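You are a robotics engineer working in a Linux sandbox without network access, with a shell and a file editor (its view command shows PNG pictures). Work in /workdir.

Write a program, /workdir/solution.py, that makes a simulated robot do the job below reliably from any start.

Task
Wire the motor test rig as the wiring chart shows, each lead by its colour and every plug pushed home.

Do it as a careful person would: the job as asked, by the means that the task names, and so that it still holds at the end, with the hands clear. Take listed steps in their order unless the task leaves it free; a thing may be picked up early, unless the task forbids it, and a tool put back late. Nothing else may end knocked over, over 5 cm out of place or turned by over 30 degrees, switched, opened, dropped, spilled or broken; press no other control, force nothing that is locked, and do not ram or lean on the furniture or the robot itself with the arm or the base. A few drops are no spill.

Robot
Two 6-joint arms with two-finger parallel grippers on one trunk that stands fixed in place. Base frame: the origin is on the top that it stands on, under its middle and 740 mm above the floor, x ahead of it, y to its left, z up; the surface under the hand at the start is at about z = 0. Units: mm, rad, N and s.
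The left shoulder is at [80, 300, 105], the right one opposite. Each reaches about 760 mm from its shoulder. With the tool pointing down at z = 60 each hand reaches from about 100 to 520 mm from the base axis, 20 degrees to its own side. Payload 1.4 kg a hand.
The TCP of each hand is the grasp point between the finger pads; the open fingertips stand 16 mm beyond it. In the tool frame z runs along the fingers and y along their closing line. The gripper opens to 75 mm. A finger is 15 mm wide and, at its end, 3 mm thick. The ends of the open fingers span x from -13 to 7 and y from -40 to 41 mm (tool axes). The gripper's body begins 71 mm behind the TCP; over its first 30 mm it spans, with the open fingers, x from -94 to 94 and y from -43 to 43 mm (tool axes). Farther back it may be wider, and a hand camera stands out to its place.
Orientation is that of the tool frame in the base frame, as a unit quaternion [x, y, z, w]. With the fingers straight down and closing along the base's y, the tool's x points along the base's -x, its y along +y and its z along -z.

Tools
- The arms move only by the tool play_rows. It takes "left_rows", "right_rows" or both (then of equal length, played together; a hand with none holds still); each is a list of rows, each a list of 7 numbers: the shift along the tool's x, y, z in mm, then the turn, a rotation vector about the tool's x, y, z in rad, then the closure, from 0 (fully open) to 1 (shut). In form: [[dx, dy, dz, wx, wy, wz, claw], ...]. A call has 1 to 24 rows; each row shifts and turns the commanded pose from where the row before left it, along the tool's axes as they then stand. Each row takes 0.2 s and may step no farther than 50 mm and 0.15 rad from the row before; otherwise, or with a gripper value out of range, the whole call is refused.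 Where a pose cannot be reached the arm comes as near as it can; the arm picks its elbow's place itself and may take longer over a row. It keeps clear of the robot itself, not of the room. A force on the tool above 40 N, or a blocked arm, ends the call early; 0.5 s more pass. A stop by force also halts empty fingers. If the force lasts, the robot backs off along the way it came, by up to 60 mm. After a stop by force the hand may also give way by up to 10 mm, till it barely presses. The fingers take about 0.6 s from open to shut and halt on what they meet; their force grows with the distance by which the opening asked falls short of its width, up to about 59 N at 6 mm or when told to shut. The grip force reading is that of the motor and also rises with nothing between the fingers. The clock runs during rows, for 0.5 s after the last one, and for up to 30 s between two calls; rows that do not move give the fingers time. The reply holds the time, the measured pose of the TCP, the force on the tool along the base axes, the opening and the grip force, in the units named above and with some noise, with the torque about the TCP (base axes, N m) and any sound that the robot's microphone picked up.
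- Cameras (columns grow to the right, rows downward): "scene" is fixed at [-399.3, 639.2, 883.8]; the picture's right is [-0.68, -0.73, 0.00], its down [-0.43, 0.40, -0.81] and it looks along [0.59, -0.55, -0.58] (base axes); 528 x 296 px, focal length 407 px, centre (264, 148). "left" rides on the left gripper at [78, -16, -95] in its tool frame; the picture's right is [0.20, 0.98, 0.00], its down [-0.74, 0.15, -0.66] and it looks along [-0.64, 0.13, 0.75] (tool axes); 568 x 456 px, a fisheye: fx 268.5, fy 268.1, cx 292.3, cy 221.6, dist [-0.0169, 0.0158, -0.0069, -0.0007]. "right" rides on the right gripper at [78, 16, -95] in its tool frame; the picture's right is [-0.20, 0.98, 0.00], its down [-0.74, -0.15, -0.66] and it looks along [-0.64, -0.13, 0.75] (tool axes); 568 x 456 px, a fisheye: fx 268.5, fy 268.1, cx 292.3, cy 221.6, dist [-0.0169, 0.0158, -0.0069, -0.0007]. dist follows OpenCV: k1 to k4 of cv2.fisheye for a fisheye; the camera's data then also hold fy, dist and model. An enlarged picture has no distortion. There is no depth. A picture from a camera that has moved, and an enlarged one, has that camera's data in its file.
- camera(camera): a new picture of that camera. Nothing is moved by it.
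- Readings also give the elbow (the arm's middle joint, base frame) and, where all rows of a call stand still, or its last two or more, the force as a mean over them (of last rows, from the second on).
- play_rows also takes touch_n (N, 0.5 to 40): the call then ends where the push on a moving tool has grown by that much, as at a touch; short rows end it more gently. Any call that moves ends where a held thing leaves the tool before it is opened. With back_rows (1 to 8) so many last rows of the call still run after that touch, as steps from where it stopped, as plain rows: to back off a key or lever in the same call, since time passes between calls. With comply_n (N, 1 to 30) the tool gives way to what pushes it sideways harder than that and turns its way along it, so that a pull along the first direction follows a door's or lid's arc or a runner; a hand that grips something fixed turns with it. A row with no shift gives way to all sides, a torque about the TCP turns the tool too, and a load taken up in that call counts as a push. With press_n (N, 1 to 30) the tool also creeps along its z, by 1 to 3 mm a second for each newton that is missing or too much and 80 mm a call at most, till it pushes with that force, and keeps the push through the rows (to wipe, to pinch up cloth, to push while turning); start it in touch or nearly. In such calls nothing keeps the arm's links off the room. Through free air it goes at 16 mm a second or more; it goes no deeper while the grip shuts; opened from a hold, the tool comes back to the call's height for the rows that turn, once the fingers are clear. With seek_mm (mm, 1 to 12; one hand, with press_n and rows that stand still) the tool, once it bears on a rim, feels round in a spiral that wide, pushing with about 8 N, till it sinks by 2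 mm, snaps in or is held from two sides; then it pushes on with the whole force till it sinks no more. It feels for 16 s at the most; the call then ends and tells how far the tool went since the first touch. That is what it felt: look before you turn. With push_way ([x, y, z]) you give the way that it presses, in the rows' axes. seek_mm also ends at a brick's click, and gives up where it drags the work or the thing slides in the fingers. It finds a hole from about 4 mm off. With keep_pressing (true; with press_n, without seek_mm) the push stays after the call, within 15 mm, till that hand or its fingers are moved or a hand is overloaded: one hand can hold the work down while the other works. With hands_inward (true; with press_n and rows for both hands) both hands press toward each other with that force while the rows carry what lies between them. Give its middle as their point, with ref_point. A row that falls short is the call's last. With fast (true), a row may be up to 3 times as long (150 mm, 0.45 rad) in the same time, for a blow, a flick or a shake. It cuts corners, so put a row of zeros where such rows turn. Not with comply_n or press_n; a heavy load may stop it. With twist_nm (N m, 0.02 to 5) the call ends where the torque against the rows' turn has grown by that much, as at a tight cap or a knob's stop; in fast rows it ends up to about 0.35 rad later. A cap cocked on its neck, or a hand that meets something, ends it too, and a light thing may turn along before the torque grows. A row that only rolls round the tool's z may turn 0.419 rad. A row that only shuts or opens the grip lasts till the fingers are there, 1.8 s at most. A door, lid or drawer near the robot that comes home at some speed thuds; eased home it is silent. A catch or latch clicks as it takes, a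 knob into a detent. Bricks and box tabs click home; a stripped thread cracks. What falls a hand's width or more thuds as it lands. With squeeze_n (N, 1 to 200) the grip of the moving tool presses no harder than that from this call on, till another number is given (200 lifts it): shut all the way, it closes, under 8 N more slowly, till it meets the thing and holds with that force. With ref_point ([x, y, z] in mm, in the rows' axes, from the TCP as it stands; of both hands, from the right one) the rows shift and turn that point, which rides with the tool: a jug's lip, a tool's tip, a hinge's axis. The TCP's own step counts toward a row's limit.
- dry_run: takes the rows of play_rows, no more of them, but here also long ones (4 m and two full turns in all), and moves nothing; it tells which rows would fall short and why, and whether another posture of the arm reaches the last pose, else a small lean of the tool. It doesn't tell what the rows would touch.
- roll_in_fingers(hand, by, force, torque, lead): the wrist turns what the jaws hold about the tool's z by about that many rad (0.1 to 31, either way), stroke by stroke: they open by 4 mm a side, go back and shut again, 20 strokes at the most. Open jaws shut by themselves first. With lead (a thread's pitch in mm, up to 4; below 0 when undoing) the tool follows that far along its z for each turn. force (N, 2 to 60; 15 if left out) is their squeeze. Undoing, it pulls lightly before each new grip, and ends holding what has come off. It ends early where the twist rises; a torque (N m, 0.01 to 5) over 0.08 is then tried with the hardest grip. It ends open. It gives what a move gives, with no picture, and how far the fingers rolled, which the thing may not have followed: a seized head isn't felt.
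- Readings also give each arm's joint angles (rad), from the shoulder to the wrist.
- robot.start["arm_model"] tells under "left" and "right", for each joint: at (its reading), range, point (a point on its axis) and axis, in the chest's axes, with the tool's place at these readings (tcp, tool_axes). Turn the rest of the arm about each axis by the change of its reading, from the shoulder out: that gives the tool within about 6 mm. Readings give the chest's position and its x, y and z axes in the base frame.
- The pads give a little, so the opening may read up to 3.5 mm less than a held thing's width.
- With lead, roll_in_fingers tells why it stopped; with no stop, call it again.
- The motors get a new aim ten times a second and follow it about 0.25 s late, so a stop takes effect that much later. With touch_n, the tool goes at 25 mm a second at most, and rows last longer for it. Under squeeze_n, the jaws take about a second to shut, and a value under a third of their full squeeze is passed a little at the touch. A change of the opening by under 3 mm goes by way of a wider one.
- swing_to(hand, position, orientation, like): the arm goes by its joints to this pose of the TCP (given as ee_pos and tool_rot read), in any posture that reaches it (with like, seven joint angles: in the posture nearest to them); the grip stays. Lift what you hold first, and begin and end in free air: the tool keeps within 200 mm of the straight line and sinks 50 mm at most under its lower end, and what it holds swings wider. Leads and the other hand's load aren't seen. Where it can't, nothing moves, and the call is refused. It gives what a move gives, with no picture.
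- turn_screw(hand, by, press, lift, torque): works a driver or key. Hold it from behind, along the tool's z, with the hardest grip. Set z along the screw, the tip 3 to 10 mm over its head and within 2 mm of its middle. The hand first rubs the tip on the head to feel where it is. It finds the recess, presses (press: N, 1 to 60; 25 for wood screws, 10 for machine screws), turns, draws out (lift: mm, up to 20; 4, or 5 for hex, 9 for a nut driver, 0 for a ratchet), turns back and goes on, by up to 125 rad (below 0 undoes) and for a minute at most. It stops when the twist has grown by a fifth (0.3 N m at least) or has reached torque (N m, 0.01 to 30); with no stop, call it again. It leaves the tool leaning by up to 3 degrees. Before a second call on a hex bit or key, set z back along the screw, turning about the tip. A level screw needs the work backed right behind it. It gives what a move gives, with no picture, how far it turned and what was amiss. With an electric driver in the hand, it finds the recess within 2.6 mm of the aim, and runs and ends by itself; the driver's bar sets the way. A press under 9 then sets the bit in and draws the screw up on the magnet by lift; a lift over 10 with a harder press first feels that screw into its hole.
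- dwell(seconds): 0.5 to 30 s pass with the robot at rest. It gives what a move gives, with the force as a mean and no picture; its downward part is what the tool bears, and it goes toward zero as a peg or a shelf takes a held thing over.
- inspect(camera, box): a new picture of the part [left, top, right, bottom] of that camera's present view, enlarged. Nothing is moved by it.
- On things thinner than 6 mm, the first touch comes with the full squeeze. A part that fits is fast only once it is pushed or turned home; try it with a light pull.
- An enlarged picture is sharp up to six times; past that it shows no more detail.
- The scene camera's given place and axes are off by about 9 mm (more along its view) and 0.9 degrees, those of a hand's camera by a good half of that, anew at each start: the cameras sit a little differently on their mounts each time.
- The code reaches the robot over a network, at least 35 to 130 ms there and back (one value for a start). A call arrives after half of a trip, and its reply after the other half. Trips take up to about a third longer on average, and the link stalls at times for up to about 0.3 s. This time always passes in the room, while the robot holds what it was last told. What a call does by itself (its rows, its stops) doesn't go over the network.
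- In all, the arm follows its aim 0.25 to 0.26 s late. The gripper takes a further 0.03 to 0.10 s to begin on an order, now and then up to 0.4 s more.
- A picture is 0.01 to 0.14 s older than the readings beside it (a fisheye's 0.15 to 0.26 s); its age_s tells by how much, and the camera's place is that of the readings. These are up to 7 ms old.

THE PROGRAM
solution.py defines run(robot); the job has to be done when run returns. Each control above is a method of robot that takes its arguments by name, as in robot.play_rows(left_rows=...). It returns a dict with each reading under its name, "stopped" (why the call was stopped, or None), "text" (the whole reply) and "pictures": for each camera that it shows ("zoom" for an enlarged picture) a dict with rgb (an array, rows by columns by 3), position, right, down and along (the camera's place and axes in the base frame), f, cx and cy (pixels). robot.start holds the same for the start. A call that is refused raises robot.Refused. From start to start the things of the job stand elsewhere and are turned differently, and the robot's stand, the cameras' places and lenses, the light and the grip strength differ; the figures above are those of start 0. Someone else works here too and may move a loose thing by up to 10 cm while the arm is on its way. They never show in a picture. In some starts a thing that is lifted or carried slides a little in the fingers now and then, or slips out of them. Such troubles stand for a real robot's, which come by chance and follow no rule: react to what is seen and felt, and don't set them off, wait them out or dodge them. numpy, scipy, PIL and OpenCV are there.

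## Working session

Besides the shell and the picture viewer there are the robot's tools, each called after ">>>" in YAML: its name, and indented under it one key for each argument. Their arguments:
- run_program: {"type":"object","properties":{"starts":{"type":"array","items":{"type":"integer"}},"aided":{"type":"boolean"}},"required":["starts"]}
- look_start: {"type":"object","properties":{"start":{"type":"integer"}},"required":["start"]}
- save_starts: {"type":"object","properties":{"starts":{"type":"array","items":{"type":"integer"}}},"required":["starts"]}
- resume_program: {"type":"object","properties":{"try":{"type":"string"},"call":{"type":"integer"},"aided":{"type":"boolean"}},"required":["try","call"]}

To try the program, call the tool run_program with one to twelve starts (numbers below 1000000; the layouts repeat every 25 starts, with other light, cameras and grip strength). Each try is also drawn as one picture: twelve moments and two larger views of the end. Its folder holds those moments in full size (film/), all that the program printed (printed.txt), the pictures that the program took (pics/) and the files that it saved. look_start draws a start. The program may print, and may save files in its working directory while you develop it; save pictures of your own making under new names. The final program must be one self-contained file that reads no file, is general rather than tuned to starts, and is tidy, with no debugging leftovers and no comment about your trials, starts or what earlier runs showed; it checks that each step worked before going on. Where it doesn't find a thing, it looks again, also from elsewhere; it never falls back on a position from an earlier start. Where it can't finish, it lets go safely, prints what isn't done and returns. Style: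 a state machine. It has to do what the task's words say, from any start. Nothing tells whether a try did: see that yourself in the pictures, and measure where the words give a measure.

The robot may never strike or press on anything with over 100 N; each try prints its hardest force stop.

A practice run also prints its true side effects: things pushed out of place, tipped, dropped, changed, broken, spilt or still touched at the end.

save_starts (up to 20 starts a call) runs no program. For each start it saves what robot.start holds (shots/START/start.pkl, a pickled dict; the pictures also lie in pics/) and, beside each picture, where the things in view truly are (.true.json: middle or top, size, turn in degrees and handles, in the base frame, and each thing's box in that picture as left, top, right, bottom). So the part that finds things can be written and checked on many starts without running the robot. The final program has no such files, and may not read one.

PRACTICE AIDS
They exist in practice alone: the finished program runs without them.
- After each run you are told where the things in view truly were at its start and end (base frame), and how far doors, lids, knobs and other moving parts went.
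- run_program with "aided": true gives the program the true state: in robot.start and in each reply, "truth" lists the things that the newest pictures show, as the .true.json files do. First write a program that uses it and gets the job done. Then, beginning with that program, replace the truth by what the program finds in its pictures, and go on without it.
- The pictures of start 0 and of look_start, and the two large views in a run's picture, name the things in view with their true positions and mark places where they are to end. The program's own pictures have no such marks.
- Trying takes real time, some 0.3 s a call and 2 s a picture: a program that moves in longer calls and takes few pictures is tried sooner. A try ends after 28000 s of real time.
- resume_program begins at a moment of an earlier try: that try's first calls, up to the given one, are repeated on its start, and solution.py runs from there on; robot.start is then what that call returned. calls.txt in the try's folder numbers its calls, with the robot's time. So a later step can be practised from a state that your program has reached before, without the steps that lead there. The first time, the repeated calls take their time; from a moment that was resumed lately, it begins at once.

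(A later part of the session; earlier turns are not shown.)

```bash
cd /workdir; cat src/e_arm.py src/d_model.py; cat tmp/pl.py; cat dev/rec.py
```

```text
# ---------------------------------------------------------------- one arm

FULL_OPENING = 75.0
SLOW = 12  # mm a row: a stop by force then comes well under 100 N
FINGER = [np.array(part, float) for part in (  # convex parts of the finger on +y, when shut, in the tool frame
    [(7, 0, 16), (7, 3.4, 16), (-1, 0, 14.5), (-1, 3, 14.5), (-9, 0, 7), (-22, 0, -9), (-22, 6, -9), (7, 0, -9), (7, 8, -9)],
    [(-22, 0, -9), (-22, 6, -9), (7, 0, -9), (7, 8, -9), (8, 25.5, -54), (8, 25.5, -75), (8, 0, -75), (-65, 0, -75), (-50, 25, -75)])]
FINGERTIP = np.array([6, 1.7, 16])
PALM = np.array([(x, y, z) for x in (0, -90) for y in (-62, 62) for z in (-70, -135)], float)
CAMERA_HOUSING = np.array([(x, y, z) for x in (40, 94) for y in (-40, 40) for z in (-75, -125)], float)
STIFFNESS = np.array([300, 330, 330, 11, 11, 11]) * 1000.0  # of the joints, N mm per rad
FLEX = 0.33  # mm per newton by which the readings run ahead of a hand that pushes
SOUNDS = ("snap", "pop")  # of a plug that goes home, and of one that comes out


def hand_parts(opening):
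    return [(part + opening / 2 * Y) * (1, side, 1) for part in FINGER for side in (-1, 1)] + [PALM]


def extent(nudge):
    """The size of a nudge in mm, its turn counted at the length of the hand."""
    return max(np.linalg.norm(nudge[:3]), 170 * np.linalg.norm(nudge[3:]))


def limited(nudge, most):
    return nudge / max(1, extent(nudge) / most)


class Arm:
    """Moves one hand in the rig frame and takes its pictures."""

    def __init__(self, robot, hand):
        self.robot, self.hand, self.reply = robot, hand, robot.start
        self.side = 1 if hand == "left" else -1
        chain = Chain(robot.start["arm_model"][hand], np.array(robot.start["chest position"], float))
        self.model = HandModel(chain, self.read.inv() * View(robot.start["pictures"][hand]).as_read)
        self.command = self.read  # where the rows have sent the hand
        self.slack = np.zeros(6)  # how far the command is kept beyond its aim, against friction, sag and load
        self.unsure = False  # whether a stop has moved the command since the hand last stood free
        self.closure = 0.0
        self.table = None  # the bare table's tint in this hand's pictures
        self.heard = set()

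    def reading(self, name):
        return self.reply[f"{self.hand}_{name}"]

    @property
    def read(self):
        return Pose(self.reading("ee_pos"), Rotation.from_quat(self.reading("tool_rot")).as_matrix())

    @property
    def q(self):
        return np.array(self.reading("joint angles"), float)[self.model.chain.joints]

    @property
    def width(self):
        return self.reading("gripper_width")

    @property
    def tool(self):
        return self.model.tool(self.read, self.q)

    @property
    def lag(self):
        """How far the hand trails its command: about 3 mm for each newton that holds it back."""
        return self.command.minus(self.read)

    def reaches(self, *goals, margin=0.04):
        return all(self.model.reading_for(goal, margin=margin)[2] < 1 for goal in goals)

    def steer(self, *aims, step=35, rest=1):
        """Sends the hand through these poses of the base frame.  Tells whether it got there without a stop."""
        rows = []
        for aim in aims:
            way = aim.nudged(self.slack).minus(self.command)
            count = max(1, int(np.ceil(max(np.linalg.norm(way[:3]) / step, np.linalg.norm(way[3:]) / 0.13))))
            for _ in range(count):
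                rows.append(np.r_[way[:3] @ self.command.R, way[3:] @ self.command.R] / count)
                self.command = self.command.nudged(way / count)
        rows = [[float(v) for v in (*row, self.closure)] for row in rows + [np.zeros(6)] * rest]
        for first in range(0, len(rows), 24):
            self.reply = self.robot.play_rows(**{f"{self.hand}_rows": rows[first:first + 24]})
            self.heard |= {sound for line in self.reply["text"].splitlines() for sound in SOUNDS
                           if line.startswith("heard") and sound in line}
            if self.reply["stopped"] or "out of reach" in self.reply["text"]:  # either moves the command to the hand
                self.stand_free()
                self.unsure = True
                return False
        return True

    def stand_free(self):
        """Takes the command to be where the hand is."""
        self.command, self.slack, self.unsure = self.read, np.zeros(6), False

    def fly(self, aim):
        """Goes through free air to a pose of the base frame.  Tells whether it got near."""
        for _ in range(3):
            self.slack = np.zeros(6)
            self.steer(aim)
            if not self.reply["stopped"]:
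                self.stand_free()
            if extent(aim.minus(self.read)) < 15:
                return True
        return False

    def hover(self, pose):
        """Goes to a place to look from, leaning forward if need be, or as near as the arm comes with ease."""
        for lean in range(0, 31, 6):
            aim, q, short = self.model.reading_for(pose * Pose(R=turn(-np.radians(lean) * Y)), margin=0.1)
            if short < 1:
                return self.fly(aim)
        return self.fly(self.model.chain.forward(q)[0])

    def move(self, *goals, **pace):
        """Goes through these tool poses in straight lines.  If the arm has to dodge on the way, it makes for the last anew."""
        self.slack = limited(self.slack, 6)
        aims = [self.model.reading_for(goal, self.q)[0] for goal in goals]
        return self.steer(*aims, **pace) or not self.reply["stopped"] and self.steer(aims[-1], **pace)

    def correct(self, *goals, step=SLOW, most=14):
        """Goes to tool poses nearby, making up for the hand's lag by at most so many mm."""
        self.slack = limited(self.lag, most)
        return self.steer(*(self.model.reading_for(goal, self.q)[0] for goal in goals), step=step)

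    def bear(self, goal, force, point, step=4):
        """Aims so that the soft joints, with the tool at goal, exert this force at this point."""
        reading, q, _ = self.model.reading_for(goal, self.q)
        into_base = reading.R @ goal.R.T
        pose, J = self.model.chain.forward(q)
        torques = J.T @ np.r_[into_base @ force, into_base @ np.cross(point - goal.p, force)]
        return self.steer(self.model.chain.forward(q + torques / STIFFNESS)[0] * pose.inv() * reading, step=step)

    def open_to(self, opening):
        """Sets the opening for the moves that follow."""
        self.closure = float(np.clip(1 - opening / FULL_OPENING, 0, 1))

    def grip(self, opening):
        self.open_to(opening)
        return self.steer(rest=3)

    def let_loose(self, opening):
        """Takes any load off the arm, so that the hand will not spring away, and opens."""
        if extent(self.lag) > 9:
            self.slack = np.zeros(6)
            self.steer(self.read, step=SLOW)
        self.grip(opening)

    def find_fingertips(self, views):
        """Learns the camera's seat from the open fingertips, seen against different places of the table."""
        view = views[0]
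        grey = np.max([v.image.mean(2) / np.median(v.image.mean(2)[v.clear > 0]) for v in views], 0)
        down, found = hand_pose([0, 0, 0], 0, 30).R.T @ -Z, []
        tips = [(FINGERTIP + self.width / 2 * Y) * (1, side, 1) for side in (-1, 1)]
        for tip in tips:
            guess, lower = view.pixel(self.model.seat().inv()([tip, tip + down]))
            along, per_mm = unit(lower - guess), np.linalg.norm(lower - guess)
            a, b = np.mgrid[-30:16:0.1, -22:22:0.1] * per_mm
            pixels = guess + a[..., None] * along + b[..., None] * (-along[1], along[0])
            patch = sample(grey.astype(np.float32), pixels)
            dark, light = np.percentile(patch[:200], 10), np.percentile(patch[200:], 60)
            labels = cv2.connectedComponents((patch < 0.55 * dark + 0.45 * light).astype(np.uint8))[1]
            if light < 1.5 * dark or not labels[:40].any():
                return False
            finger = labels == np.bincount(labels[:40].ravel())[1:].argmax() + 1
            last = np.flatnonzero(finger.any(1)).max()
            columns = np.flatnonzero(finger[max(0, last - 12)])
            if last > len(finger) - 5 or not 15 < np.ptp(columns) < 70:
                return False
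            found.append(pixels[last, int(round(columns.mean()))])

        def misses(d):
            return (view.pixel(self.model.seat(d).inv()(tips)) - found).ravel()

        miss, J = jacobian(misses, self.model.STEPS)
        if miss @ np.linalg.solve(J @ self.model.spread @ J.T + np.eye(4), miss) > 25:
            return False
        self.model.learn(misses, np.eye(4) / 0.5 ** 2)
        return True

    def enlarge(self, wide, point, size):
        """An enlarged picture of so many mm around a point in the camera's axes."""
        half = min(size / 2 * wide.focal[0] / np.linalg.norm(point), 200)
        rows, columns = wide.clear.shape
        u, v = np.clip(wide.pixel(point), half + 1, (columns - half - 1, rows - half - 1))
        box = [int(round(value)) for value in (u - half, v - half, u + half, v + half)]
        return View(self.robot.inspect(camera=self.hand, box=box)["pictures"]["zoom"])

    def look(self, point=None, size=70, plugs=(), afresh=False):
        """A wide picture and, with a point of the rig frame, an enlarged one.  They tell the hand where it is.

        plugs are the convex parts (rig frame) of what stands before the jacks.
        """
        into_camera, seat = (self.tool * self.model.seat()).inv(), self.model.seat().inv()
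        hand = [seat(part) for part in hand_parts(self.width)]
        views = [View(self.robot.camera(camera=self.hand)["pictures"][self.hand]).without(hand, 2.0)]
        if point is not None:
            views.append(self.enlarge(views[0], into_camera(point), size).without(hand, 0.5))
        covers = [into_camera(part) for part in plugs]
        fitting = self.model.follow([view.without(covers, 1.5) for view in views], self.q, afresh)
        tool = self.model.tool(views[0].as_read * self.model.nominal_seat.inv(), self.q)
        for view in views:
            view.camera, view.fitting = tool * self.model.seat(), fitting
        tint = table_tint(views[0])
        self.table = self.table if tint is None else tint
        if self.table is not None:
            for view in views:
                find_colours(view, self.table)
        return views


# ---------------------------------------------------------------- where a hand truly is

MIN_EDGE_POINTS = 25


class HandModel:
    """Kalman filter over the rig's place, the joints' offsets and sag, the camera's seat, and a local rest."""

    RIG, OFFSETS, SAG, SEAT, LOCAL = slice(0, 3), slice(3, 9), slice(9, 12), slice(12, 18), slice(18, 24)
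    LOCAL_SPREAD = np.diag(np.array([1.2] * 3 + [0.005] * 3) ** 2)
    PLAY = np.diag(np.array([0.4] * 3 + [0.0015] * 3) ** 2)
    RIG_SPREAD = np.array([100, 100, 0.2])
    STEPS = [0.05, 0.05, 1e-4] + [1e-4] * 9 + POSE_STEPS * 2

    def __init__(self, chain, nominal_seat):
        self.chain, self.nominal_seat = chain, nominal_seat
        self.state = np.zeros(24)
        self.state[self.SAG] = np.radians([-0.7, -1.4, -0.3])
        sigma = np.r_[self.RIG_SPREAD, [0.05] * 6, [0.009] * 3, [4.0] * 3, [0.011] * 3, np.zeros(6)]
        self.spread = np.diag(sigma ** 2)
        self.spread[self.LOCAL, self.LOCAL] = self.LOCAL_SPREAD
        self.last_look = None

    def tool(self, read, q, d=0):
        """The tool in the rig frame, from its pose and joint angles as read."""
        state = self.state + d
        nominal, J = self.chain.forward(q)
        bent = q + state[self.OFFSETS]
        bent[1:4] += state[self.SAG] * J[2, 1:4] / 400
        rig = Pose([state[0], state[1], 0], turn(state[2] * Z))
        return (rig.inv() * self.chain.forward(bent)[0] * nominal.inv() * read).nudged(state[self.LOCAL])

    def seat(self, d=0):
        """The camera in the tool frame."""
        return self.nominal_seat.nudged((self.state + d)[self.SEAT])

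    def reading_for(self, goal, q=None, margin=0.0):
        """The pose and joint angles that will be read with the tool at goal, and by how much the arm falls short."""
        read = Pose([self.state[0], self.state[1], 0], turn(self.state[2] * Z)) * goal
        for _ in range(2):
            q, _ = self.chain.inverse(read, q, margin)
            read = read * self.tool(read, q).inv() * goal
        return (read, *self.chain.inverse(read, q, margin))

    def travel(self, read):
        """Forgets the local rest as the hand gets away from where it last looked."""
        if self.last_look is not None:
            way = read.minus(self.last_look)
            way = np.linalg.norm(way[:3]) + 200 * np.linalg.norm(way[3:])
            keep = np.exp(-way / 400)
            self.state[self.LOCAL] *= keep
            self.spread[self.LOCAL] *= keep
            self.spread[:, self.LOCAL] *= keep
            self.spread[self.LOCAL, self.LOCAL] += (1 - keep ** 2) * self.LOCAL_SPREAD + min(1, 0.2 + way / 5) * self.PLAY
        self.last_look = read

    def learn(self, misses, weight, rounds=3):
        """Takes in a measurement: misses(d) is what the state, changed by d, leaves unexplained."""
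        change, prior = np.zeros(len(self.state)), np.linalg.inv(self.spread)
        for _ in range(rounds):
            miss, J = jacobian(lambda d: misses(change + d), self.STEPS)
            spread = np.linalg.inv(prior + J.T @ weight @ J)
            change = change - spread @ (J.T @ weight @ miss + prior @ change)
        self.state, self.spread = self.state + change, (spread + spread.T) / 2

    def place_rig(self, place):
        """Starts afresh from a rough place of the rig in the base frame."""
        self.state[self.RIG] = place
        self.spread[self.RIG], self.spread[:, self.RIG] = 0, 0
        self.spread[self.RIG, self.RIG] = np.diag(self.RIG_SPREAD ** 2)

    def follow(self, views, q, afresh=False):
        """Learns from the rig in pictures from one place and tells how many of its edge points fit."""
        view = views[0]
        read = view.as_read * self.nominal_seat.inv()
        self.travel(read)

        def camera(d=0):
            return self.tool(read, q, d) * self.seat(d)

        if afresh:
            guess = search_rig(view)
            if guess is None:
                return 0
            heading = (view.as_read * guess.inv()).heading
            self.place_rig([*(view.as_read.p - turn(heading * Z) @ guess.p)[:2], heading])
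            spread, reaches = np.diag(np.array([6] * 3 + [0.03] * 3) ** 2), (4, 2, 1.2)
        else:
            guess = camera()
            J = jacobian(lambda d: camera(d).minus(guess), self.STEPS)[1]
            spread = 4 * J @ self.spread @ J.T
            vague = np.sqrt(np.trace(spread[:3, :3]) + 200 ** 2 * np.trace(spread[3:, 3:]))
            reaches = np.geomspace(np.clip(0.7 * vague, 3, 12), 1.2, 4)
        nudge, weight, doubts = fit_rig(views, guess, spread, reaches)
        fitting = int((doubts < 0.2).sum()) if afresh else len(doubts)  # only the jacks tell the rig from other things
        if fitting >= MIN_EDGE_POINTS:
            seen, pull = guess.nudged(nudge), np.linalg.solve(spread, nudge)
            beyond = np.linalg.solve(weight + 1e-6 * np.linalg.inv(spread), pull)
            self.learn(lambda d: camera(d).minus(seen) - beyond, weight)
        return fitting
exec(open('/workdir/tmp/lib.py').read())
exec(open('/workdir/src/f_plan.py').read()); exec(open('/workdir/src/g_job.py').read())
V=os.environ.get('V')
def note(job,*a):
    if a[0] in('options','crossed') or V: print('  ',*a)
class Rb: pass
for arg in sys.argv[1:]:
    run,n=arg.split(':'); n=int(n); run=run if '_' in run else '015_start'+run
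    st,C=calls(run); rb=Rb(); rb.start=st; J=Job(rb); L=looks(run)
    for arm in J.arms: arm.model.state=[l for l in L if l['hand']==arm.hand and l['n']<max(n,45)][-1]['state']; arm.steer=lambda *a,**k:True; arm.fly=arm.steer
    N=[l.split() for l in open(f'runs/{run}/notes.txt')]; N=[w for w in N if len(w)>4 and w[0].isdigit()]
    O=[w for w in N if w[3]=='over']
    if n==0: O=O[:3]
    else: O=[w for w in O if int(w[0])<=n][-1:]
    J.seated={' '.join(w[6:8]) for w in N if w[3:5]==['STATE','release'] and int(w[0])<n}
    J.arm=J.arms[O[-1][2]=='r']; print(arg); t=time.time()
    for o in O:
        yc=float(o[4]); vs=[view_of(l) for l in [l for l in L if l['n']<=int(o[0])][-3:]]
        sc=Scene(vs,(-345,yc-300,2),(3,yc+300,95)); J.scenes.append(sc); J.note_plugs(sc)
    J.note_cables(); t=time.time()
    print('  ',' '.join(f"{p.colour[:3]}({p.pose.p[0]:.0f},{p.pose.p[1]:.0f})" for p in J.plugs_by_jack().values()))
    s=J.choose().__name__; print('  =>',s,J.plug.colour,J.jack,J.plug.pose.p.round(),J.way and (round(J.way.cost,1),J.way.on_body,J.way.to_plug_in),J.free_spots(J.plug)[0][1].p[:2] if not J.jack else '',f'{time.time()-t:.1f}s')
    plan=J.plan(); leads=plan.leads; seq=[]
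    while leads:
        c,j=min((float(STUCK*exposure(plan.taken(leads),g)+plan.after(j,leads)),j) for j,g in plan.grips.items() if LEAD_OF[j] in leads); leads=leads-{LEAD_OF[j]}; seq.append(f"{j[0]+j[-2:]} {c-plan.rest(leads):.1f}")
    print('   order',seq)


# ---- development only: record every call
import pickle as _pickle, time as _time
np.set_printoptions(suppress=True, linewidth=220, precision=2)
class _Recorder:
    def __init__(s, robot):
        s._r = robot; s.start = robot.start; s.Refused = robot.Refused; s.calls = []; s.f = open('calls.pkl', 'wb')
        _pickle.dump(robot.start, s.f)
    def __getattr__(s, name):
        def call(**kw):
            try: r = getattr(s._r, name)(**kw)
            except s.Refused as e:
                _pickle.dump((name, kw, str(e)), s.f); s.calls.append(name); raise
            s.calls.append(name)
            slim = dict(r, pictures={k: {a: b for a, b in p.items() if a != 'rgb'} for k, p in r.get('pictures', {}).items()})
            _pickle.dump((name, kw, slim), s.f); s.f.flush()
            return r
        return call
_run = run
def run(robot):
    _run(robot if type(robot).__name__ == 'Replay' else _Recorder(robot))
def note(job, *a):
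    arm = job.arm or job.arms[0]
    t = max(x.reply['t'] for x in job.arms)
    print(len(getattr(arm.robot, 'calls', ())), f'{t:.0f}s', arm.hand[0], *a, ('STOP ' + str(arm.reply['stopped'])[:90]) if arm.reply.get('stopped') else '', flush=True, file=_notes)
_look = Arm.look
def _logged_look(self, *a, **k):
    vs = _look(self, *a, **k); v = vs[-1]; tool = v.camera * self.model.seat().inv()
    if type(self.robot).__name__ != 'Replay':
        with open('looks.pkl', 'ab') as f:
            _pickle.dump((len(self.robot.calls), self.hand, v.camera.p, v.camera.R, tool.p, tool.R, self.table, v.fitting, self.width, self.model.state.copy()), f)
    return vs
Arm.look = _logged_look
_notes = open('notes.txt', 'a')
```

```bash
cd /workdir; cat src/c_plug.py src/b_rig.py
```

```text
# ---------------------------------------------------------------- the plugs

TINTS = {  # (log R/G, log B/G) of each lead, less that of the table
    "red": (0.85, 0.17), "orange": (0.37, -0.45), "yellow": (-0.03, -0.8),
    "green": (-0.75, -0.25), "blue": (-0.6, 0.83), "black": (-0.17, 0.28),
}


class Shape:
    """A kind of plug.  Its frame sits in the body's front face, x along the pin, z up."""

    def __init__(self, section, body, pin, boot):
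        self.body, self.pin, self.boot = body, pin, boot
        self.half = np.max(section)
        corners = np.c_[np.zeros(len(section)), section[np.argsort(np.arctan2(*section.T))]]
        self.rim = np.vstack([np.linspace(a, b, int(np.linalg.norm(b - a) / 0.6), False) for a, b in zip(corners, np.roll(corners, 1, 0))])
        circle = np.array([(np.cos(a), np.sin(a)) for a in np.arange(12) * np.pi / 6])
        self.parts = [np.array([(x, y, z) for x, ring in rings for y, z in ring]) for rings in (
            [(0, section), (-body, section)],
            [(-body, 4.0 * circle), (-body - boot, 3.0 * circle)],
            [(-body - boot, 2.2 * circle), (-body - boot - 30, 6 * circle)])]


def section(half, flat):
    return np.array([(a * y, b * z) for y, z in ((half, flat), (flat, half)) for a in (-1, 1) for b in (-1, 1)])


BANANA = Shape(section(5.5, 2.28), body=25.8, pin=14.0, boot=10.0)
BLADE = Shape(section(6.0, 5.2), body=24.7, pin=7.0, boot=10.0)


def shape_of(colour):
    return BLADE if colour == "orange" else BANANA


def tint_of(rgb):
    """Log R/G, log B/G and log brightness."""
    level = np.log(rgb + 8)
    return np.stack([level[..., 0] - level[..., 1], level[..., 2] - level[..., 1], level.mean(-1)], -1)


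def table_tint(view):
    """The tint of the bare table in front of the rig, or None if too little of it shows."""
    xs, ys = np.meshgrid(np.arange(-260, -15, 6.0), view.camera.p[1] + np.arange(-150, 150, 6.0))
    points = view.camera.inv()(np.c_[xs.ravel(), ys.ravel(), np.zeros(xs.size)])
    tints = tint_of(sample(view.image, view.pixel(points))[view.shows(points)])
    tints = tints[(tints[:, 0] > 0) & (tints[:, 0] < 0.45) & (tints[:, 1] < -0.05) & (tints[:, 1] > -0.6)]
    return np.median(tints, 0) if len(tints) > 60 else None


def find_colours(view, table):
    """Marks in a picture where each lead's colour shows.  table is the tint of the bare table."""
    tint = tint_of(view.image) - table
    hue, level = tint[..., :2], tint[..., 2]
    names = [name for name in TINTS if name != "black"]
    share = hue @ unit([TINTS[name] for name in names]).T.astype(np.float32)
    vivid = (view.image / np.exp([table[0], 0, table[1]]).astype(np.float32)).std(2)
    inner = vivid > 0.5 * cv2.dilate(vivid, np.ones((5, 5)))
    masks = {name: (share.argmax(-1) == k) & (share[..., k] > (0.5 if name == "blue" else 0.4) * np.hypot(*TINTS[name]))
             for k, name in enumerate(names)}
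    for name in ("orange", "yellow"):
        masks[name] &= inner
    masks["orange"] = cv2.morphologyEx(masks["orange"].astype(np.uint8), cv2.MORPH_OPEN, np.ones((2, 2)), anchor=(0, 0)) > 0
    grey, window = view.image.mean(2), np.ones((5, 5))
    darkest, lightest = cv2.erode(grey, window), cv2.dilate(grey, window)
    fringe = cv2.dilate((masks["blue"] | masks["green"]).astype(np.uint8), window) > 0
    fringe |= (grey > 0.5 * (darkest + lightest) + 3) & (level > -0.55)
    thin = (cv2.morphologyEx(level, cv2.MORPH_BLACKHAT, np.ones((7, 7))) > 0.35) & (cv2.dilate(sum(masks.values()).astype(np.uint8), np.ones((9, 9))) == 0)
    masks["black"] = ((np.linalg.norm(hue - TINTS["black"], axis=-1) < 0.22) | thin) & (level < -0.25) & ~fringe
    view.masks = {name: cv2.GaussianBlur(mask.astype(np.float32), (0, 0), 0.6) * view.clear for name, mask in masks.items()}
    view.covered = np.minimum(1, sum(view.masks.values()) + 1 - view.clear)
    view.bare = ((np.linalg.norm(hue, axis=-1) < 0.14) & (level > -0.5)).astype(np.float32)


def lying(x, y, heading, shape):
    return Pose([x, y, shape.half], turn(heading * Z))


def outline(shape, eye):
    """Points on the plug's outline as seen from eye (plug frame): place, outward normal, tangent."""
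    axes = np.linalg.svd(-(eye + shape.body / 2 * X)[None])[2]

    def flat(points):
        seen = (points - eye) @ axes.T
        return (seen[:, 1:] / np.abs(seen[:, :1]) * 100).astype(np.float32)

    hulls = [part[cv2.convexHull(flat(part), returnPoints=False)[:, 0]] for part in shape.parts]
    rims, rows = [flat(hull) for hull in hulls], []
    for k, hull in enumerate(hulls[:2]):
        for a, b in zip(hull, np.roll(hull, -1, 0)):
            tangent = unit(b - a)
            normal = unit(np.cross(tangent, a - eye))
            normal *= np.sign(normal @ (a - hull.mean(0)))
            count = int(np.linalg.norm(np.cross(b - a, unit(a - eye))) / 0.9)
            for t in (np.arange(count) + 1) / (count + 1):
                point = a + t * (b - a)
                beside = flat((point + 0.8 * normal)[None])[0].tolist()
                if all(cv2.pointPolygonTest(rim, beside, False) < 0 for j, rim in enumerate(rims) if j != k):
                    rows.append((point, normal, tangent))
    return np.array(rows).transpose(1, 0, 2)


def match_outline(view, colour, in_camera, reach):
    """Looks up to reach mm to either side of each outline point for the end of the plug's colour."""
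    points, normals, tangents = outline(shape_of(colour), in_camera.inv().p)
    pixels, normal, scale = view.across(in_camera(points), normals @ in_camera.R.T, tangents @ in_camera.R.T)
    offsets = (reach * scale + 2)[:, None] * np.linspace(-1, 1, 61)
    lines = pixels[:, None] + offsets[..., None] * normal[:, None]
    level, clear = sample(view.masks[colour], lines), sample(view.hidden(colour), lines) < 0.2
    falls = (level[:, :-1] >= 0.5) & (level[:, 1:] < 0.5) & clear[:, :-1] & clear[:, 1:]
    row, best = np.arange(len(points)), np.where(falls, np.abs(offsets[:, 1:]), np.inf).argmin(1)
    between = (level[row, best] - 0.5) / np.maximum(level[row, best] - level[row, best + 1], 1e-6)
    found = pixels + (offsets[row, best] + between * (offsets[:, 1] - offsets[:, 0]))[:, None] * normal
    good = falls.any(1)
    return points[good], found[good], normal[good], scale[good], int(clear[:, 30].sum())


def fit_plug(sights, colour, guess, sigma, reaches=(4, 2.5, 1.5, 1.0)):
    """Fits a plug to pictures, each with its camera's pose.  sigma tells how far (plug axes) it may be from the guess.

    Gives the pose, the share of the outline in view that fits, and the number of points that do.
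    """
    nudge, prior = np.zeros(6), np.diag(1 / np.square(sigma))

    def placed(d=0):
        return guess * Pose().nudged(nudge + d)

    for reach in reaches:
        matches = [match_outline(view, colour, camera.inv() * placed(), reach) for view, camera in sights]

        def misses(d):
            return np.concatenate([((view.pixel((camera.inv() * placed(d))(points)) - found) * normal).sum(1) / scale
                                   for (view, camera), (points, found, normal, scale, _) in zip(sights, matches)])

        miss, J = jacobian(misses, POSE_STEPS)
        doubt = np.hypot(0.25, 0.5 / np.concatenate([match[3] for match in matches]))
        step = np.zeros(6)
        for slack in np.geomspace(reach, reach / 4, 6):
            weights = 1 / (1 + (miss + J @ step) ** 2 / (doubt ** 2 + slack ** 2)) ** 2 / (1.5 * doubt) ** 2
            step = np.linalg.solve(J.T @ (weights[:, None] * J) + prior, -J.T @ (weights * miss) - prior @ nudge)
        nudge = nudge + step
    fitting = int((np.abs(miss + J @ step) < 2 * doubt).sum())
    return placed(), fitting / max(1, sum(match[4] for match in matches)), fitting


def sharpest(view, camera, colour, guess, nudges, costs=0):
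    """Which nudge (plug axes) lays the rims of a plug's body best on edges of the picture, and how well, from 0 to 1."""
    shape, shade, scores = shape_of(colour), np.log(view.image + 10), 0
    in_camera, turns = camera.inv() * guess, Rotation.from_rotvec(nudges[:, 3:]).as_matrix()
    up = shape.rim @ unit(in_camera.inv().p * (0, 1, 1))
    aside = np.sqrt(np.maximum(0, (shape.rim ** 2).sum(1) - up ** 2))
    for x, chosen in ((0, up > 3.5), (-shape.body, up > 3.5), (-shape.body, (up < -2.5) & (aside > 2.8))):
        rim = shape.rim[chosen]
        on, beyond = (view.pixel(in_camera((points + x * X) @ turns.transpose(0, 2, 1) + nudges[:, None, :3])) for points in (rim, 1.1 * rim))
        step = unit(beyond - on) * 0.3 * view.focal[0] / np.linalg.norm(in_camera(x * X))
        contrast = np.tanh(np.linalg.norm(sample(shade, on + step) - sample(shade, on - step), axis=2) / 0.3)
        if x:
            contrast *= np.maximum(*(sample(view.masks[colour], on + k * step) for k in (-3, 3)))
        else:
            contrast *= 1 - np.maximum(*(sample(view.bare, on - k * step) for k in (2.5, 6)))
        shown = sample(view.clear, on + step) * sample(view.clear, on - step)
        scores = scores + (shown * contrast).sum(1) / (shown.sum(1) + 1) / 3
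    best = np.argmax(scores - costs)
    return nudges[best], scores[best]


def likeness(views, colour, middles, axes):
    """How much the pictures look like a plug whose body has each of these middles and axes, from 0 to 1."""
    shape = shape_of(colour)
    end, side = shape.body / 2, shape.half
    groups = [[(a, b) for a in np.linspace(3 - end, end - 3, 5) for b in (1.8 - side, 0, side - 1.8)],
              [(a, b) for a in np.linspace(3 - end, end - 3, 4) for b in (-side - 3, side + 3)],
              [(a, b) for a in (0, 3) for b in (-3.5, -1.5, 1.5, 3.5)],
              [(-end - a, 0) for a in (6, 9, 12, 15)],
              [(-end - a, b) for a in (12, 16) for b in (-5.5, 5.5)]]
    offsets, ends = np.concatenate(groups), np.cumsum([len(group) for group in groups])
    total, weight = 0, 0.1
    for view in views:
        sight = unit(middles - view.camera.p)
        sideways = np.cross(axes, sight)
        overhang = side * np.abs((sight * axes).sum(1)) / np.maximum(np.linalg.norm(sideways, axis=1), 0.3)
        along = np.tile(offsets[:, 0], (len(middles), 1))
        along[:, ends[1]:ends[2]] += end + 2.5 + overhang[:, None]
        points = middles[:, None] + along[..., None] * axes[:, None] + offsets[:, 1, None] * unit(sideways)[:, None]
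        index = view.index(points)
        own = view.masks[colour][index]
        shown = 1 - view.covered[index] + own
        body, _, _, boot, _ = (part.mean(1) for part in np.split(np.minimum(1, own + 1 - shown), ends[:-1], axis=1))
        _, flank, front, _, waist = (part.mean(1) for part in np.split(own, ends[:-1], axis=1))
        seen = shown[:, :ends[0]].mean(1) ** 2 * ~backdrop(view, middles, colour)
        total, weight = total + seen * body * (1 - flank) * (1 - front) * (0.4 + 0.6 * boot) * (1 - 0.6 * waist), weight + seen
    return total / weight


def backdrop(view, points, colour):
    """Whether the rig, where it shows behind these points, has this colour itself."""
    eye = view.camera.p
    behind = eye + (points - eye) * (-eye[0] / np.maximum(points[:, :1] - eye[0], 1e-3))
    alike = np.full(len(points), colour == "black")
    for first, last, _, paint in BOXES:
        alike |= (paint == colour) & (first - 40 < -behind[:, 1]) & (-behind[:, 1] < last + 40)
    return alike & (behind[:, 2] > -3)


def settle(views, colour, guess):
    """A plug's pose from pictures and the share of its outline that fits.  One that nearly lies flat is taken to."""
    shape, sights = shape_of(colour), [(view, view.camera) for view in views]
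    plug, share, _ = fit_plug(sights, colour, guess, [3, 3, 3, 0.01, 0.15, 0.2], (3.5, 2, 1.2))
    if plug(-shape.body / 2 * X)[2] < shape.half + 2 and abs(plug.slope) < 0.14:
        plug, share, _ = fit_plug(sights, colour, lying(*plug.p[:2], plug.heading, shape), [2, 2, 0.1, 0.01, 0.01, 0.1], (2, 1.2))
    return plug, share


class Scene:
    """Where the leads are in space: the cells that no picture shows bare and two show in a lead's colour."""

    CELL, BARE = 2.5, 64
    AXES = np.array([turn(heading * Z) @ turn(-slope * Y) @ X for heading in np.arange(36) * np.pi / 18
                     for slope in np.radians([0, -14, 14, -30, 30, -50, 50])])

    def __init__(self, views, low, high):
        self.views, self.clouds, self.middle = views, {}, (low[1] + high[1]) / 2
        pictures = []
        for view in views:
            code = sum(cv2.dilate((view.masks[name] > 0.4).astype(np.uint8), np.ones((3, 3))) << k for k, name in enumerate(TINTS))
            pictures.append((np.where(code, code, self.BARE) * view.clear).astype(np.uint8))
        layers = []
        for z in np.arange(low[2], high[2], self.CELL):
            cells = np.mgrid[low[0]:high[0]:self.CELL, low[1]:high[1]:self.CELL, z:z + 1].reshape(3, -1).T
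            for view, picture in zip(views, pictures):
                cells = cells[picture[view.index(cells)] != self.BARE]
            layers.append(cells)
        cells = np.vstack(layers)
        codes = np.array([picture[view.index(cells)] for view, picture in zip(views, pictures)])
        for k, colour in enumerate(TINTS):
            votes = (codes >> k & 1).astype(bool)
            cloud, votes = cells[votes.sum(0) > 1], votes[:, votes.sum(0) > 1]
            merit, needed = (40.0 * votes.sum(0) - cloud[:, 2] + 100).astype(np.float32), np.zeros(len(cloud), bool)
            for view, vote in zip(views, votes):  # a cell counts if it is the likeliest cause of some pixel
                best, index = np.zeros(view.clear.shape, np.float32), view.index(cloud)
                np.maximum.at(best, index, merit * vote)
                vote &= ~backdrop(view, cloud, colour)
                needed |= vote & (merit > cv2.dilate(best, np.ones((3, 3)))[index] - 11)
            self.clouds[colour] = cloud[needed & (votes.sum(0) > 1) & (cloud[:, 0] < -6) & (cloud[:, 1] < TRAY_EDGE)]

    def spans(self, y):
        return np.abs(y - self.middle) < 270

    def taken(self, points):
        """How surely some lead is at each of these points: no picture may show it bare."""
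        return np.min([view.covered[view.index(points)] for view in self.views], 0)

    def fade(self):
        """Lets go of the pictures, but for where they show leads."""
        for view in self.views:
            view.image = view.masks = view.bare = None

    def plugs(self, colour, wanted):
        """Scores and poses of what looks like a loose plug of this colour, the best first."""
        shape, cloud, girth = shape_of(colour), self.clouds[colour], 0
        for view in self.views:
            inside = cv2.distanceTransform((view.masks[colour] > 0.5).astype(np.uint8), cv2.DIST_L2, 3)
            width = inside[view.index(cloud)] * np.linalg.norm(cloud - view.camera.p, axis=1) / view.focal[0]
            girth = np.maximum(girth, width * ~backdrop(view, cloud, colour))
        middles = cloud[(girth > 4) & (girth < 11) & ((cloud[:, 0] < -45) | (cloud[:, 2] < 30))]
        if not len(middles):
            return []
        stout, middles = cKDTree(cloud[girth > 3]), middles[::len(middles) // 350 + 1]
        middles, axes = np.repeat(middles, len(self.AXES), 0), np.tile(self.AXES, (len(middles), 1))
        for reach in (-7, 7):
            within = stout.query(middles + reach * axes, distance_upper_bound=2.5)[0] < np.inf
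            middles, axes = middles[within], axes[within]
        parts = np.array_split(np.arange(len(middles)), len(middles) // 2000 + 1)
        scores = np.concatenate([likeness(self.views, colour, middles[part], axes[part]) for part in parts])
        scores, found = scores * (1 - 0.15 * np.abs(axes[:, 2])), []
        while len(found) <= wanted and scores.max(initial=0) > 0.35 and sum(score > 0.75 for score, _ in found) < wanted:
            best = scores.argmax()
            plug, share = settle(self.views, colour, pointing(middles[best] + shape.body / 2 * axes[best], axes[best]))
            middle = plug(-shape.body / 2 * X)
            if all(np.linalg.norm(middle - other(-shape.body / 2 * X)) > 9 for _, other in found):
                found.append((max(scores[best], *likeness(self.views, colour, middle[None], plug.R.T[:1])) * (0.5 + 0.5 * share), plug))
            scores[np.linalg.norm(middles - middles[best], axis=1) < 6] = 0
            scores[(np.abs(plug.inv()(middles) + shape.body / 2 * X) < (shape.body, shape.half + 3, 14)).all(1)] = 0
        return sorted(found, key=lambda hit: -hit[0])

    def trace(self, colour, plug, length):
        """Follows the cable from a plug for up to so many mm, in points 5 mm apart."""
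        shape, cloud = shape_of(colour), self.clouds[colour]
        line, direction = [plug(-(shape.body + shape.boot) * X)], -plug.R[:, 0]
        while 5 * len(line) < length:
            offsets = (cloud - line[-1]) * (1, 1, 0.7)
            distance = np.linalg.norm(offsets, axis=1)
            ahead = offsets @ direction / np.maximum(distance, 1e-6)
            for reach, cone in ((13, 0.6), (26, 0.75), (48, 0.8)):
                near = (distance > 5) & (distance < reach) & (ahead > cone)
                if near.sum() > 2:
                    break
            else:
                break
            pull = np.exp((ahead[near] - 1) / 0.15) @ unit(cloud[near] - line[-1])
            direction = unit(0.25 * direction + unit(pull))
            line.append(line[-1] + 5 * direction)
        return np.array(line)


# ---------------------------------------------------------------- the rig

JACK_HEIGHT = 46.0
JACKS = {  # distance to the right of the first jack, kind, paint of its box
    "supply +": (0, "red", "black"), "supply -": (40, "black", "black"),
    "tester OUT": (127.5, "slot", "blue"), "controller IN": (218, "slot", "grey"),
    "controller +": (266, "red", "grey"), "controller -": (306, "black", "grey"),
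    "controller A": (372, "gold", "grey"), "controller B": (412, "gold", "grey"),
    "controller C": (452, "gold", "grey"),
    "motor 1": (570, "gold", "green"), "motor 2": (610, "gold", "green"), "motor 3": (650, "gold", "green"),
}
BOXES = [(-34, 76, 92.5, "black"), (90.5, 165, 82.5, "blue"), (190, 480, 82.5, "grey"), (540, 680, 82.5, "green")]
BOARD_ENDS = (-46, 693)
TRAY_EDGE = 84.0
PAINT = {name: np.array(rgb, float) for name, rgb in dict(
    red=(150, 42, 28), black=(48, 45, 45), gold=(180, 145, 70), slot=(190, 185, 178), blue=(45, 68, 135),
    grey=(128, 126, 130), green=(40, 90, 55), hole=(40, 36, 30), board=(85, 58, 38), wood=(140, 108, 72)).items()}


def jack_point(name):
    return np.array([0, -JACKS[name][0], JACK_HEIGHT])


def rig_edges():
    """Points on the edges of the rig's front: place, normal, tangent, paint inside and outside, room, doubt."""
    edges = []

    def add(y, z, ny, nz, inside, outside, room, doubt=0.1, x=0):
        edges.append((x, y, z, 0, ny, nz, 0, -nz, ny, *PAINT[inside], *PAINT[outside], room, doubt))

    def oblong(y, z, half_y, half_z, inside, outside, room, count):
        upright = max(1, round(count * half_z / half_y))
        for side in (-1, 1):
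            for t in (np.arange(count) + 0.5) / count * 1.5 - 0.75:
                add(y + t * half_y, z + side * half_z, 0, side, inside, outside, room)
            for t in (np.arange(upright) + 0.5) / upright * 1.5 - 0.75:
                add(y + side * half_y, z + t * half_z, side, 0, inside, outside, room)

    for s, kind, box in JACKS.values():
        if kind == "slot":
            oblong(-s, JACK_HEIGHT, 10.1, 10.1, "slot", box, 2.5, 7)
            oblong(-s, JACK_HEIGHT, 4.85, 1.9, "hole", "slot", 1.8, 4)
        elif kind != box:
            for a in np.arange(28) * np.pi / 14:
                add(-s + 9.05 * np.cos(a), JACK_HEIGHT + 9.05 * np.sin(a), np.cos(a), np.sin(a), kind, box, 2.5)
        if kind == "black":
            oblong(-s + 0.35, JACK_HEIGHT + 23.2, 3.85, 1.85, "slot", box, 1.8, 4)
    for first, last, _, paint in BOXES:
        for s in np.arange(first + 5, last - 4, 7.0):
            add(-s, 13.5, 0, -1, paint, "board", 2.5, 0.35, x=-0.55)
    for s in np.arange(BOARD_ENDS[0] + 6, BOARD_ENDS[1] - 3, 9.0):
        add(-s, 0.4, 0, -1, "board", "wood", 4, 0.45, x=2.4)
    return np.array(edges)


RIG_EDGES = rig_edges()


def match_rig_edges(view, camera, reach):
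    """Looks up to reach mm to either side of each edge point for its change of paint."""
    edges = RIG_EDGES[view.shows(camera.inv()(RIG_EDGES[:, :3]))]
    if not len(edges):
        return None
    pixels, normal, scale = view.across(camera.inv()(edges[:, :3]), edges[:, 3:6] @ camera.R, edges[:, 6:9] @ camera.R)
    inside, outside, room = edges[:, 9:12], edges[:, 12:15], edges[:, 15]
    side = np.clip(0.6 * room * scale, 1.3, 4.0)[:, None]
    span = np.clip(reach * scale, 1.5, 40)
    steps = np.linspace(-1, 1, int(np.clip(4 * np.percentile(span, 80), 9, 61)) | 1)
    offsets = span[:, None] * steps

    def read(image, extra):
        return sample(image, pixels[:, None] + (offsets + extra)[..., None] * normal[:, None])

    wanted = np.log(inside + 10) - np.log(outside + 10)
    seen = np.log(read(view.image, -side) + 10) - np.log(read(view.image, side) + 10)
    strength = np.linalg.norm(seen, axis=2) / np.linalg.norm(wanted, axis=1)[:, None]
    alike = ((unit(seen) * unit(wanted)[:, None]).sum(2) > 0.8) & (strength > 0.3) & (strength < 2.2)
    alike &= np.minimum(read(view.clear, -side), read(view.clear, side)) > 0.99
    slope = ((read(view.image, -0.8) - read(view.image, 0.8)) * unit(inside - outside)[:, None]).sum(2)
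    peak = np.pad((slope[:, 1:-1] >= slope[:, :-2]) & (slope[:, 1:-1] > slope[:, 2:]), ((0, 0), (1, 1)))
    score = np.where(peak & alike, slope * (1 - 0.5 * steps ** 2), 0)
    row, best = np.arange(len(edges)), np.clip(score.argmax(1), 1, len(steps) - 2)
    before, at, after = (slope[row, best + k] for k in (-1, 0, 1))
    between = np.clip(0.5 * (before - after) / np.minimum(before - 2 * at + after, -1e-6), -0.5, 0.5)
    found = pixels + (offsets[row, best] + between * span * (steps[1] - steps[0]))[:, None] * normal
    good = (score.max(1) > 2) & (scale * room > 0.9)
    return (view, edges[good], found[good], normal[good], scale[good]) if good.any() else None


def fit_rig(views, guess, spread, reaches):
    """The camera's pose in the rig frame: its nudge from the guess, the pictures' weight, and the doubts of the points that fit."""
    nudge, prior = np.zeros(6), np.linalg.inv(spread)
    for reach in reaches:
        matches = [m for m in (match_rig_edges(view, guess.nudged(nudge), reach) for view in views) if m]
        if not matches:
            return nudge, np.zeros((6, 6)), np.zeros(0)
        doubt = np.concatenate([m[1][:, 16] for m in matches])
        scale = np.concatenate([m[4] for m in matches])
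        sigma = np.hypot(0.3, doubt * scale)

        def misses(d):
            into_camera = guess.nudged(nudge + d).inv()
            return np.concatenate([((view.pixel(into_camera(edges[:, :3])) - found) * normal).sum(1)
                                   for view, edges, found, normal, _ in matches])

        miss, J = jacobian(misses, POSE_STEPS)
        step = np.zeros(6)
        for slack in np.geomspace(reach, reach / 6, 8):
            trust = 1 / (1 + (miss + J @ step) ** 2 / ((1.5 * sigma) ** 2 + (0.5 * slack * scale) ** 2)) ** 2
            weights = trust / (2 * sigma) ** 2
            weight = J.T @ (weights[:, None] * J)
            step = np.linalg.solve(weight + prior, -J.T @ (weights * miss) - prior @ nudge)
        nudge = nudge + step
    return nudge, weight, doubt[np.abs(miss + J @ step) < 2 * sigma]


def spot_jacks(view, distance):
    """Rays (camera axes) and scores of what looks like each kind of jack on an upright plane ahead."""
    camera = view.as_read
    ys, zs = camera.p[1] + np.arange(480, -480, -1.0), np.arange(150, -50, -1.0)
    plane = np.stack(np.broadcast_arrays(distance, ys[None], zs[:, None]), -1)
    front = np.log(sample(view.image, view.pixel(camera.inv()(plane))) + 20)
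    spots = {}
    for kind, box in {(kind, box) for _, kind, box in JACKS.values() if kind != box}:
        score = 0
        for size in (0.85, 1, 1.18):
            v, u = np.abs(np.mgrid[-15:16, -15:16]) / size
            pattern = np.tile(PAINT[box], (31, 31, 1))
            pattern[np.maximum(u, v) < 10 if kind == "slot" else np.hypot(u, v) < 9] = PAINT[kind]
            hole = (u < 4.8) & (v < 1.9) if kind == "slot" else np.hypot(u, v) < 2.2
            pattern[hole] = PAINT["grey" if kind == "black" else "hole"]
            pattern = np.log(cv2.GaussianBlur(pattern.astype(np.float32), (0, 0), 1.1) + 20)
            score = np.maximum(score, cv2.matchTemplate(front, pattern, cv2.TM_CCOEFF_NORMED))
        rows, columns = np.nonzero((score > 0.6) & (score == cv2.dilate(score, np.ones((15, 15)))))
        best = np.argsort(-score[rows, columns])[:6]
        rows, columns = rows[best], columns[best]
        spots[kind, box] = list(zip(unit(camera.inv()(plane[rows + 15, columns + 15])), score[rows, columns]))
    return spots


def search_rig(view):
    """The camera's pose in the rig frame with nothing known beforehand, or None."""
    read, best_score, best = view.as_read, 0, None
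    for distance in (450.0, 530.0, 380.0):
        spots = spot_jacks(view, distance)
        pairs = [(number, jack_point(name), *spot) for number, (name, (_, kind, box)) in enumerate(JACKS.items())
                 for spot in spots.get((kind, box), [])]
        if len(pairs) < 4:
            continue
        numbers, points, rays, scores = map(np.array, zip(*pairs))
        flat = rays @ read.R.T
        flat /= np.hypot(flat[:, 0], flat[:, 2])[:, None]
        prior = np.diag(1 / np.array([40, 400, 8, 0.07, 0.07, 0.07]) ** 2)
        for i, j in np.ndindex(len(pairs), len(pairs)):
            apart = points[i, 1] - points[j, 1]
            if not 30 < apart < 270 or flat[i, 1] <= flat[j, 1]:
                continue
            a, b = flat[[i, j]] * apart / (flat[i, 1] - flat[j, 1])
            if abs(read.p[0] + a[0] - distance) > 70 or abs(read.p[2] + a[2] - JACK_HEIGHT) > 50 \
                    or abs(a[2] - b[2]) > 0.15 * apart + 2:
                continue
            guess, nudge, chosen = Pose([-a[0], points[i, 1] - a[1], read.p[2]], read.R), np.zeros(6), [i, j]

            def misses(d):
                return (unit(guess.nudged(nudge + d).inv()(points)) - rays) / 0.004

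            for limit in (10, 6, 4, 2.5):
                miss, J = jacobian(lambda d: misses(d)[chosen].ravel(), POSE_STEPS)
                nudge = nudge - np.linalg.solve(J.T @ J + prior, J.T @ miss + prior @ nudge)
                off = np.linalg.norm(misses(0), axis=1)
                chosen = [min(np.flatnonzero(numbers == n), key=off.__getitem__) for n in set(numbers[off < limit])]
                if len(chosen) < 2:
                    break
            score = scores[chosen].sum() - 0.05 * nudge @ prior @ nudge
            if len(chosen) >= 4 and score > best_score:
                best_score, best = score, guess.nudged(nudge)
        if best:
            return best
    return None
```

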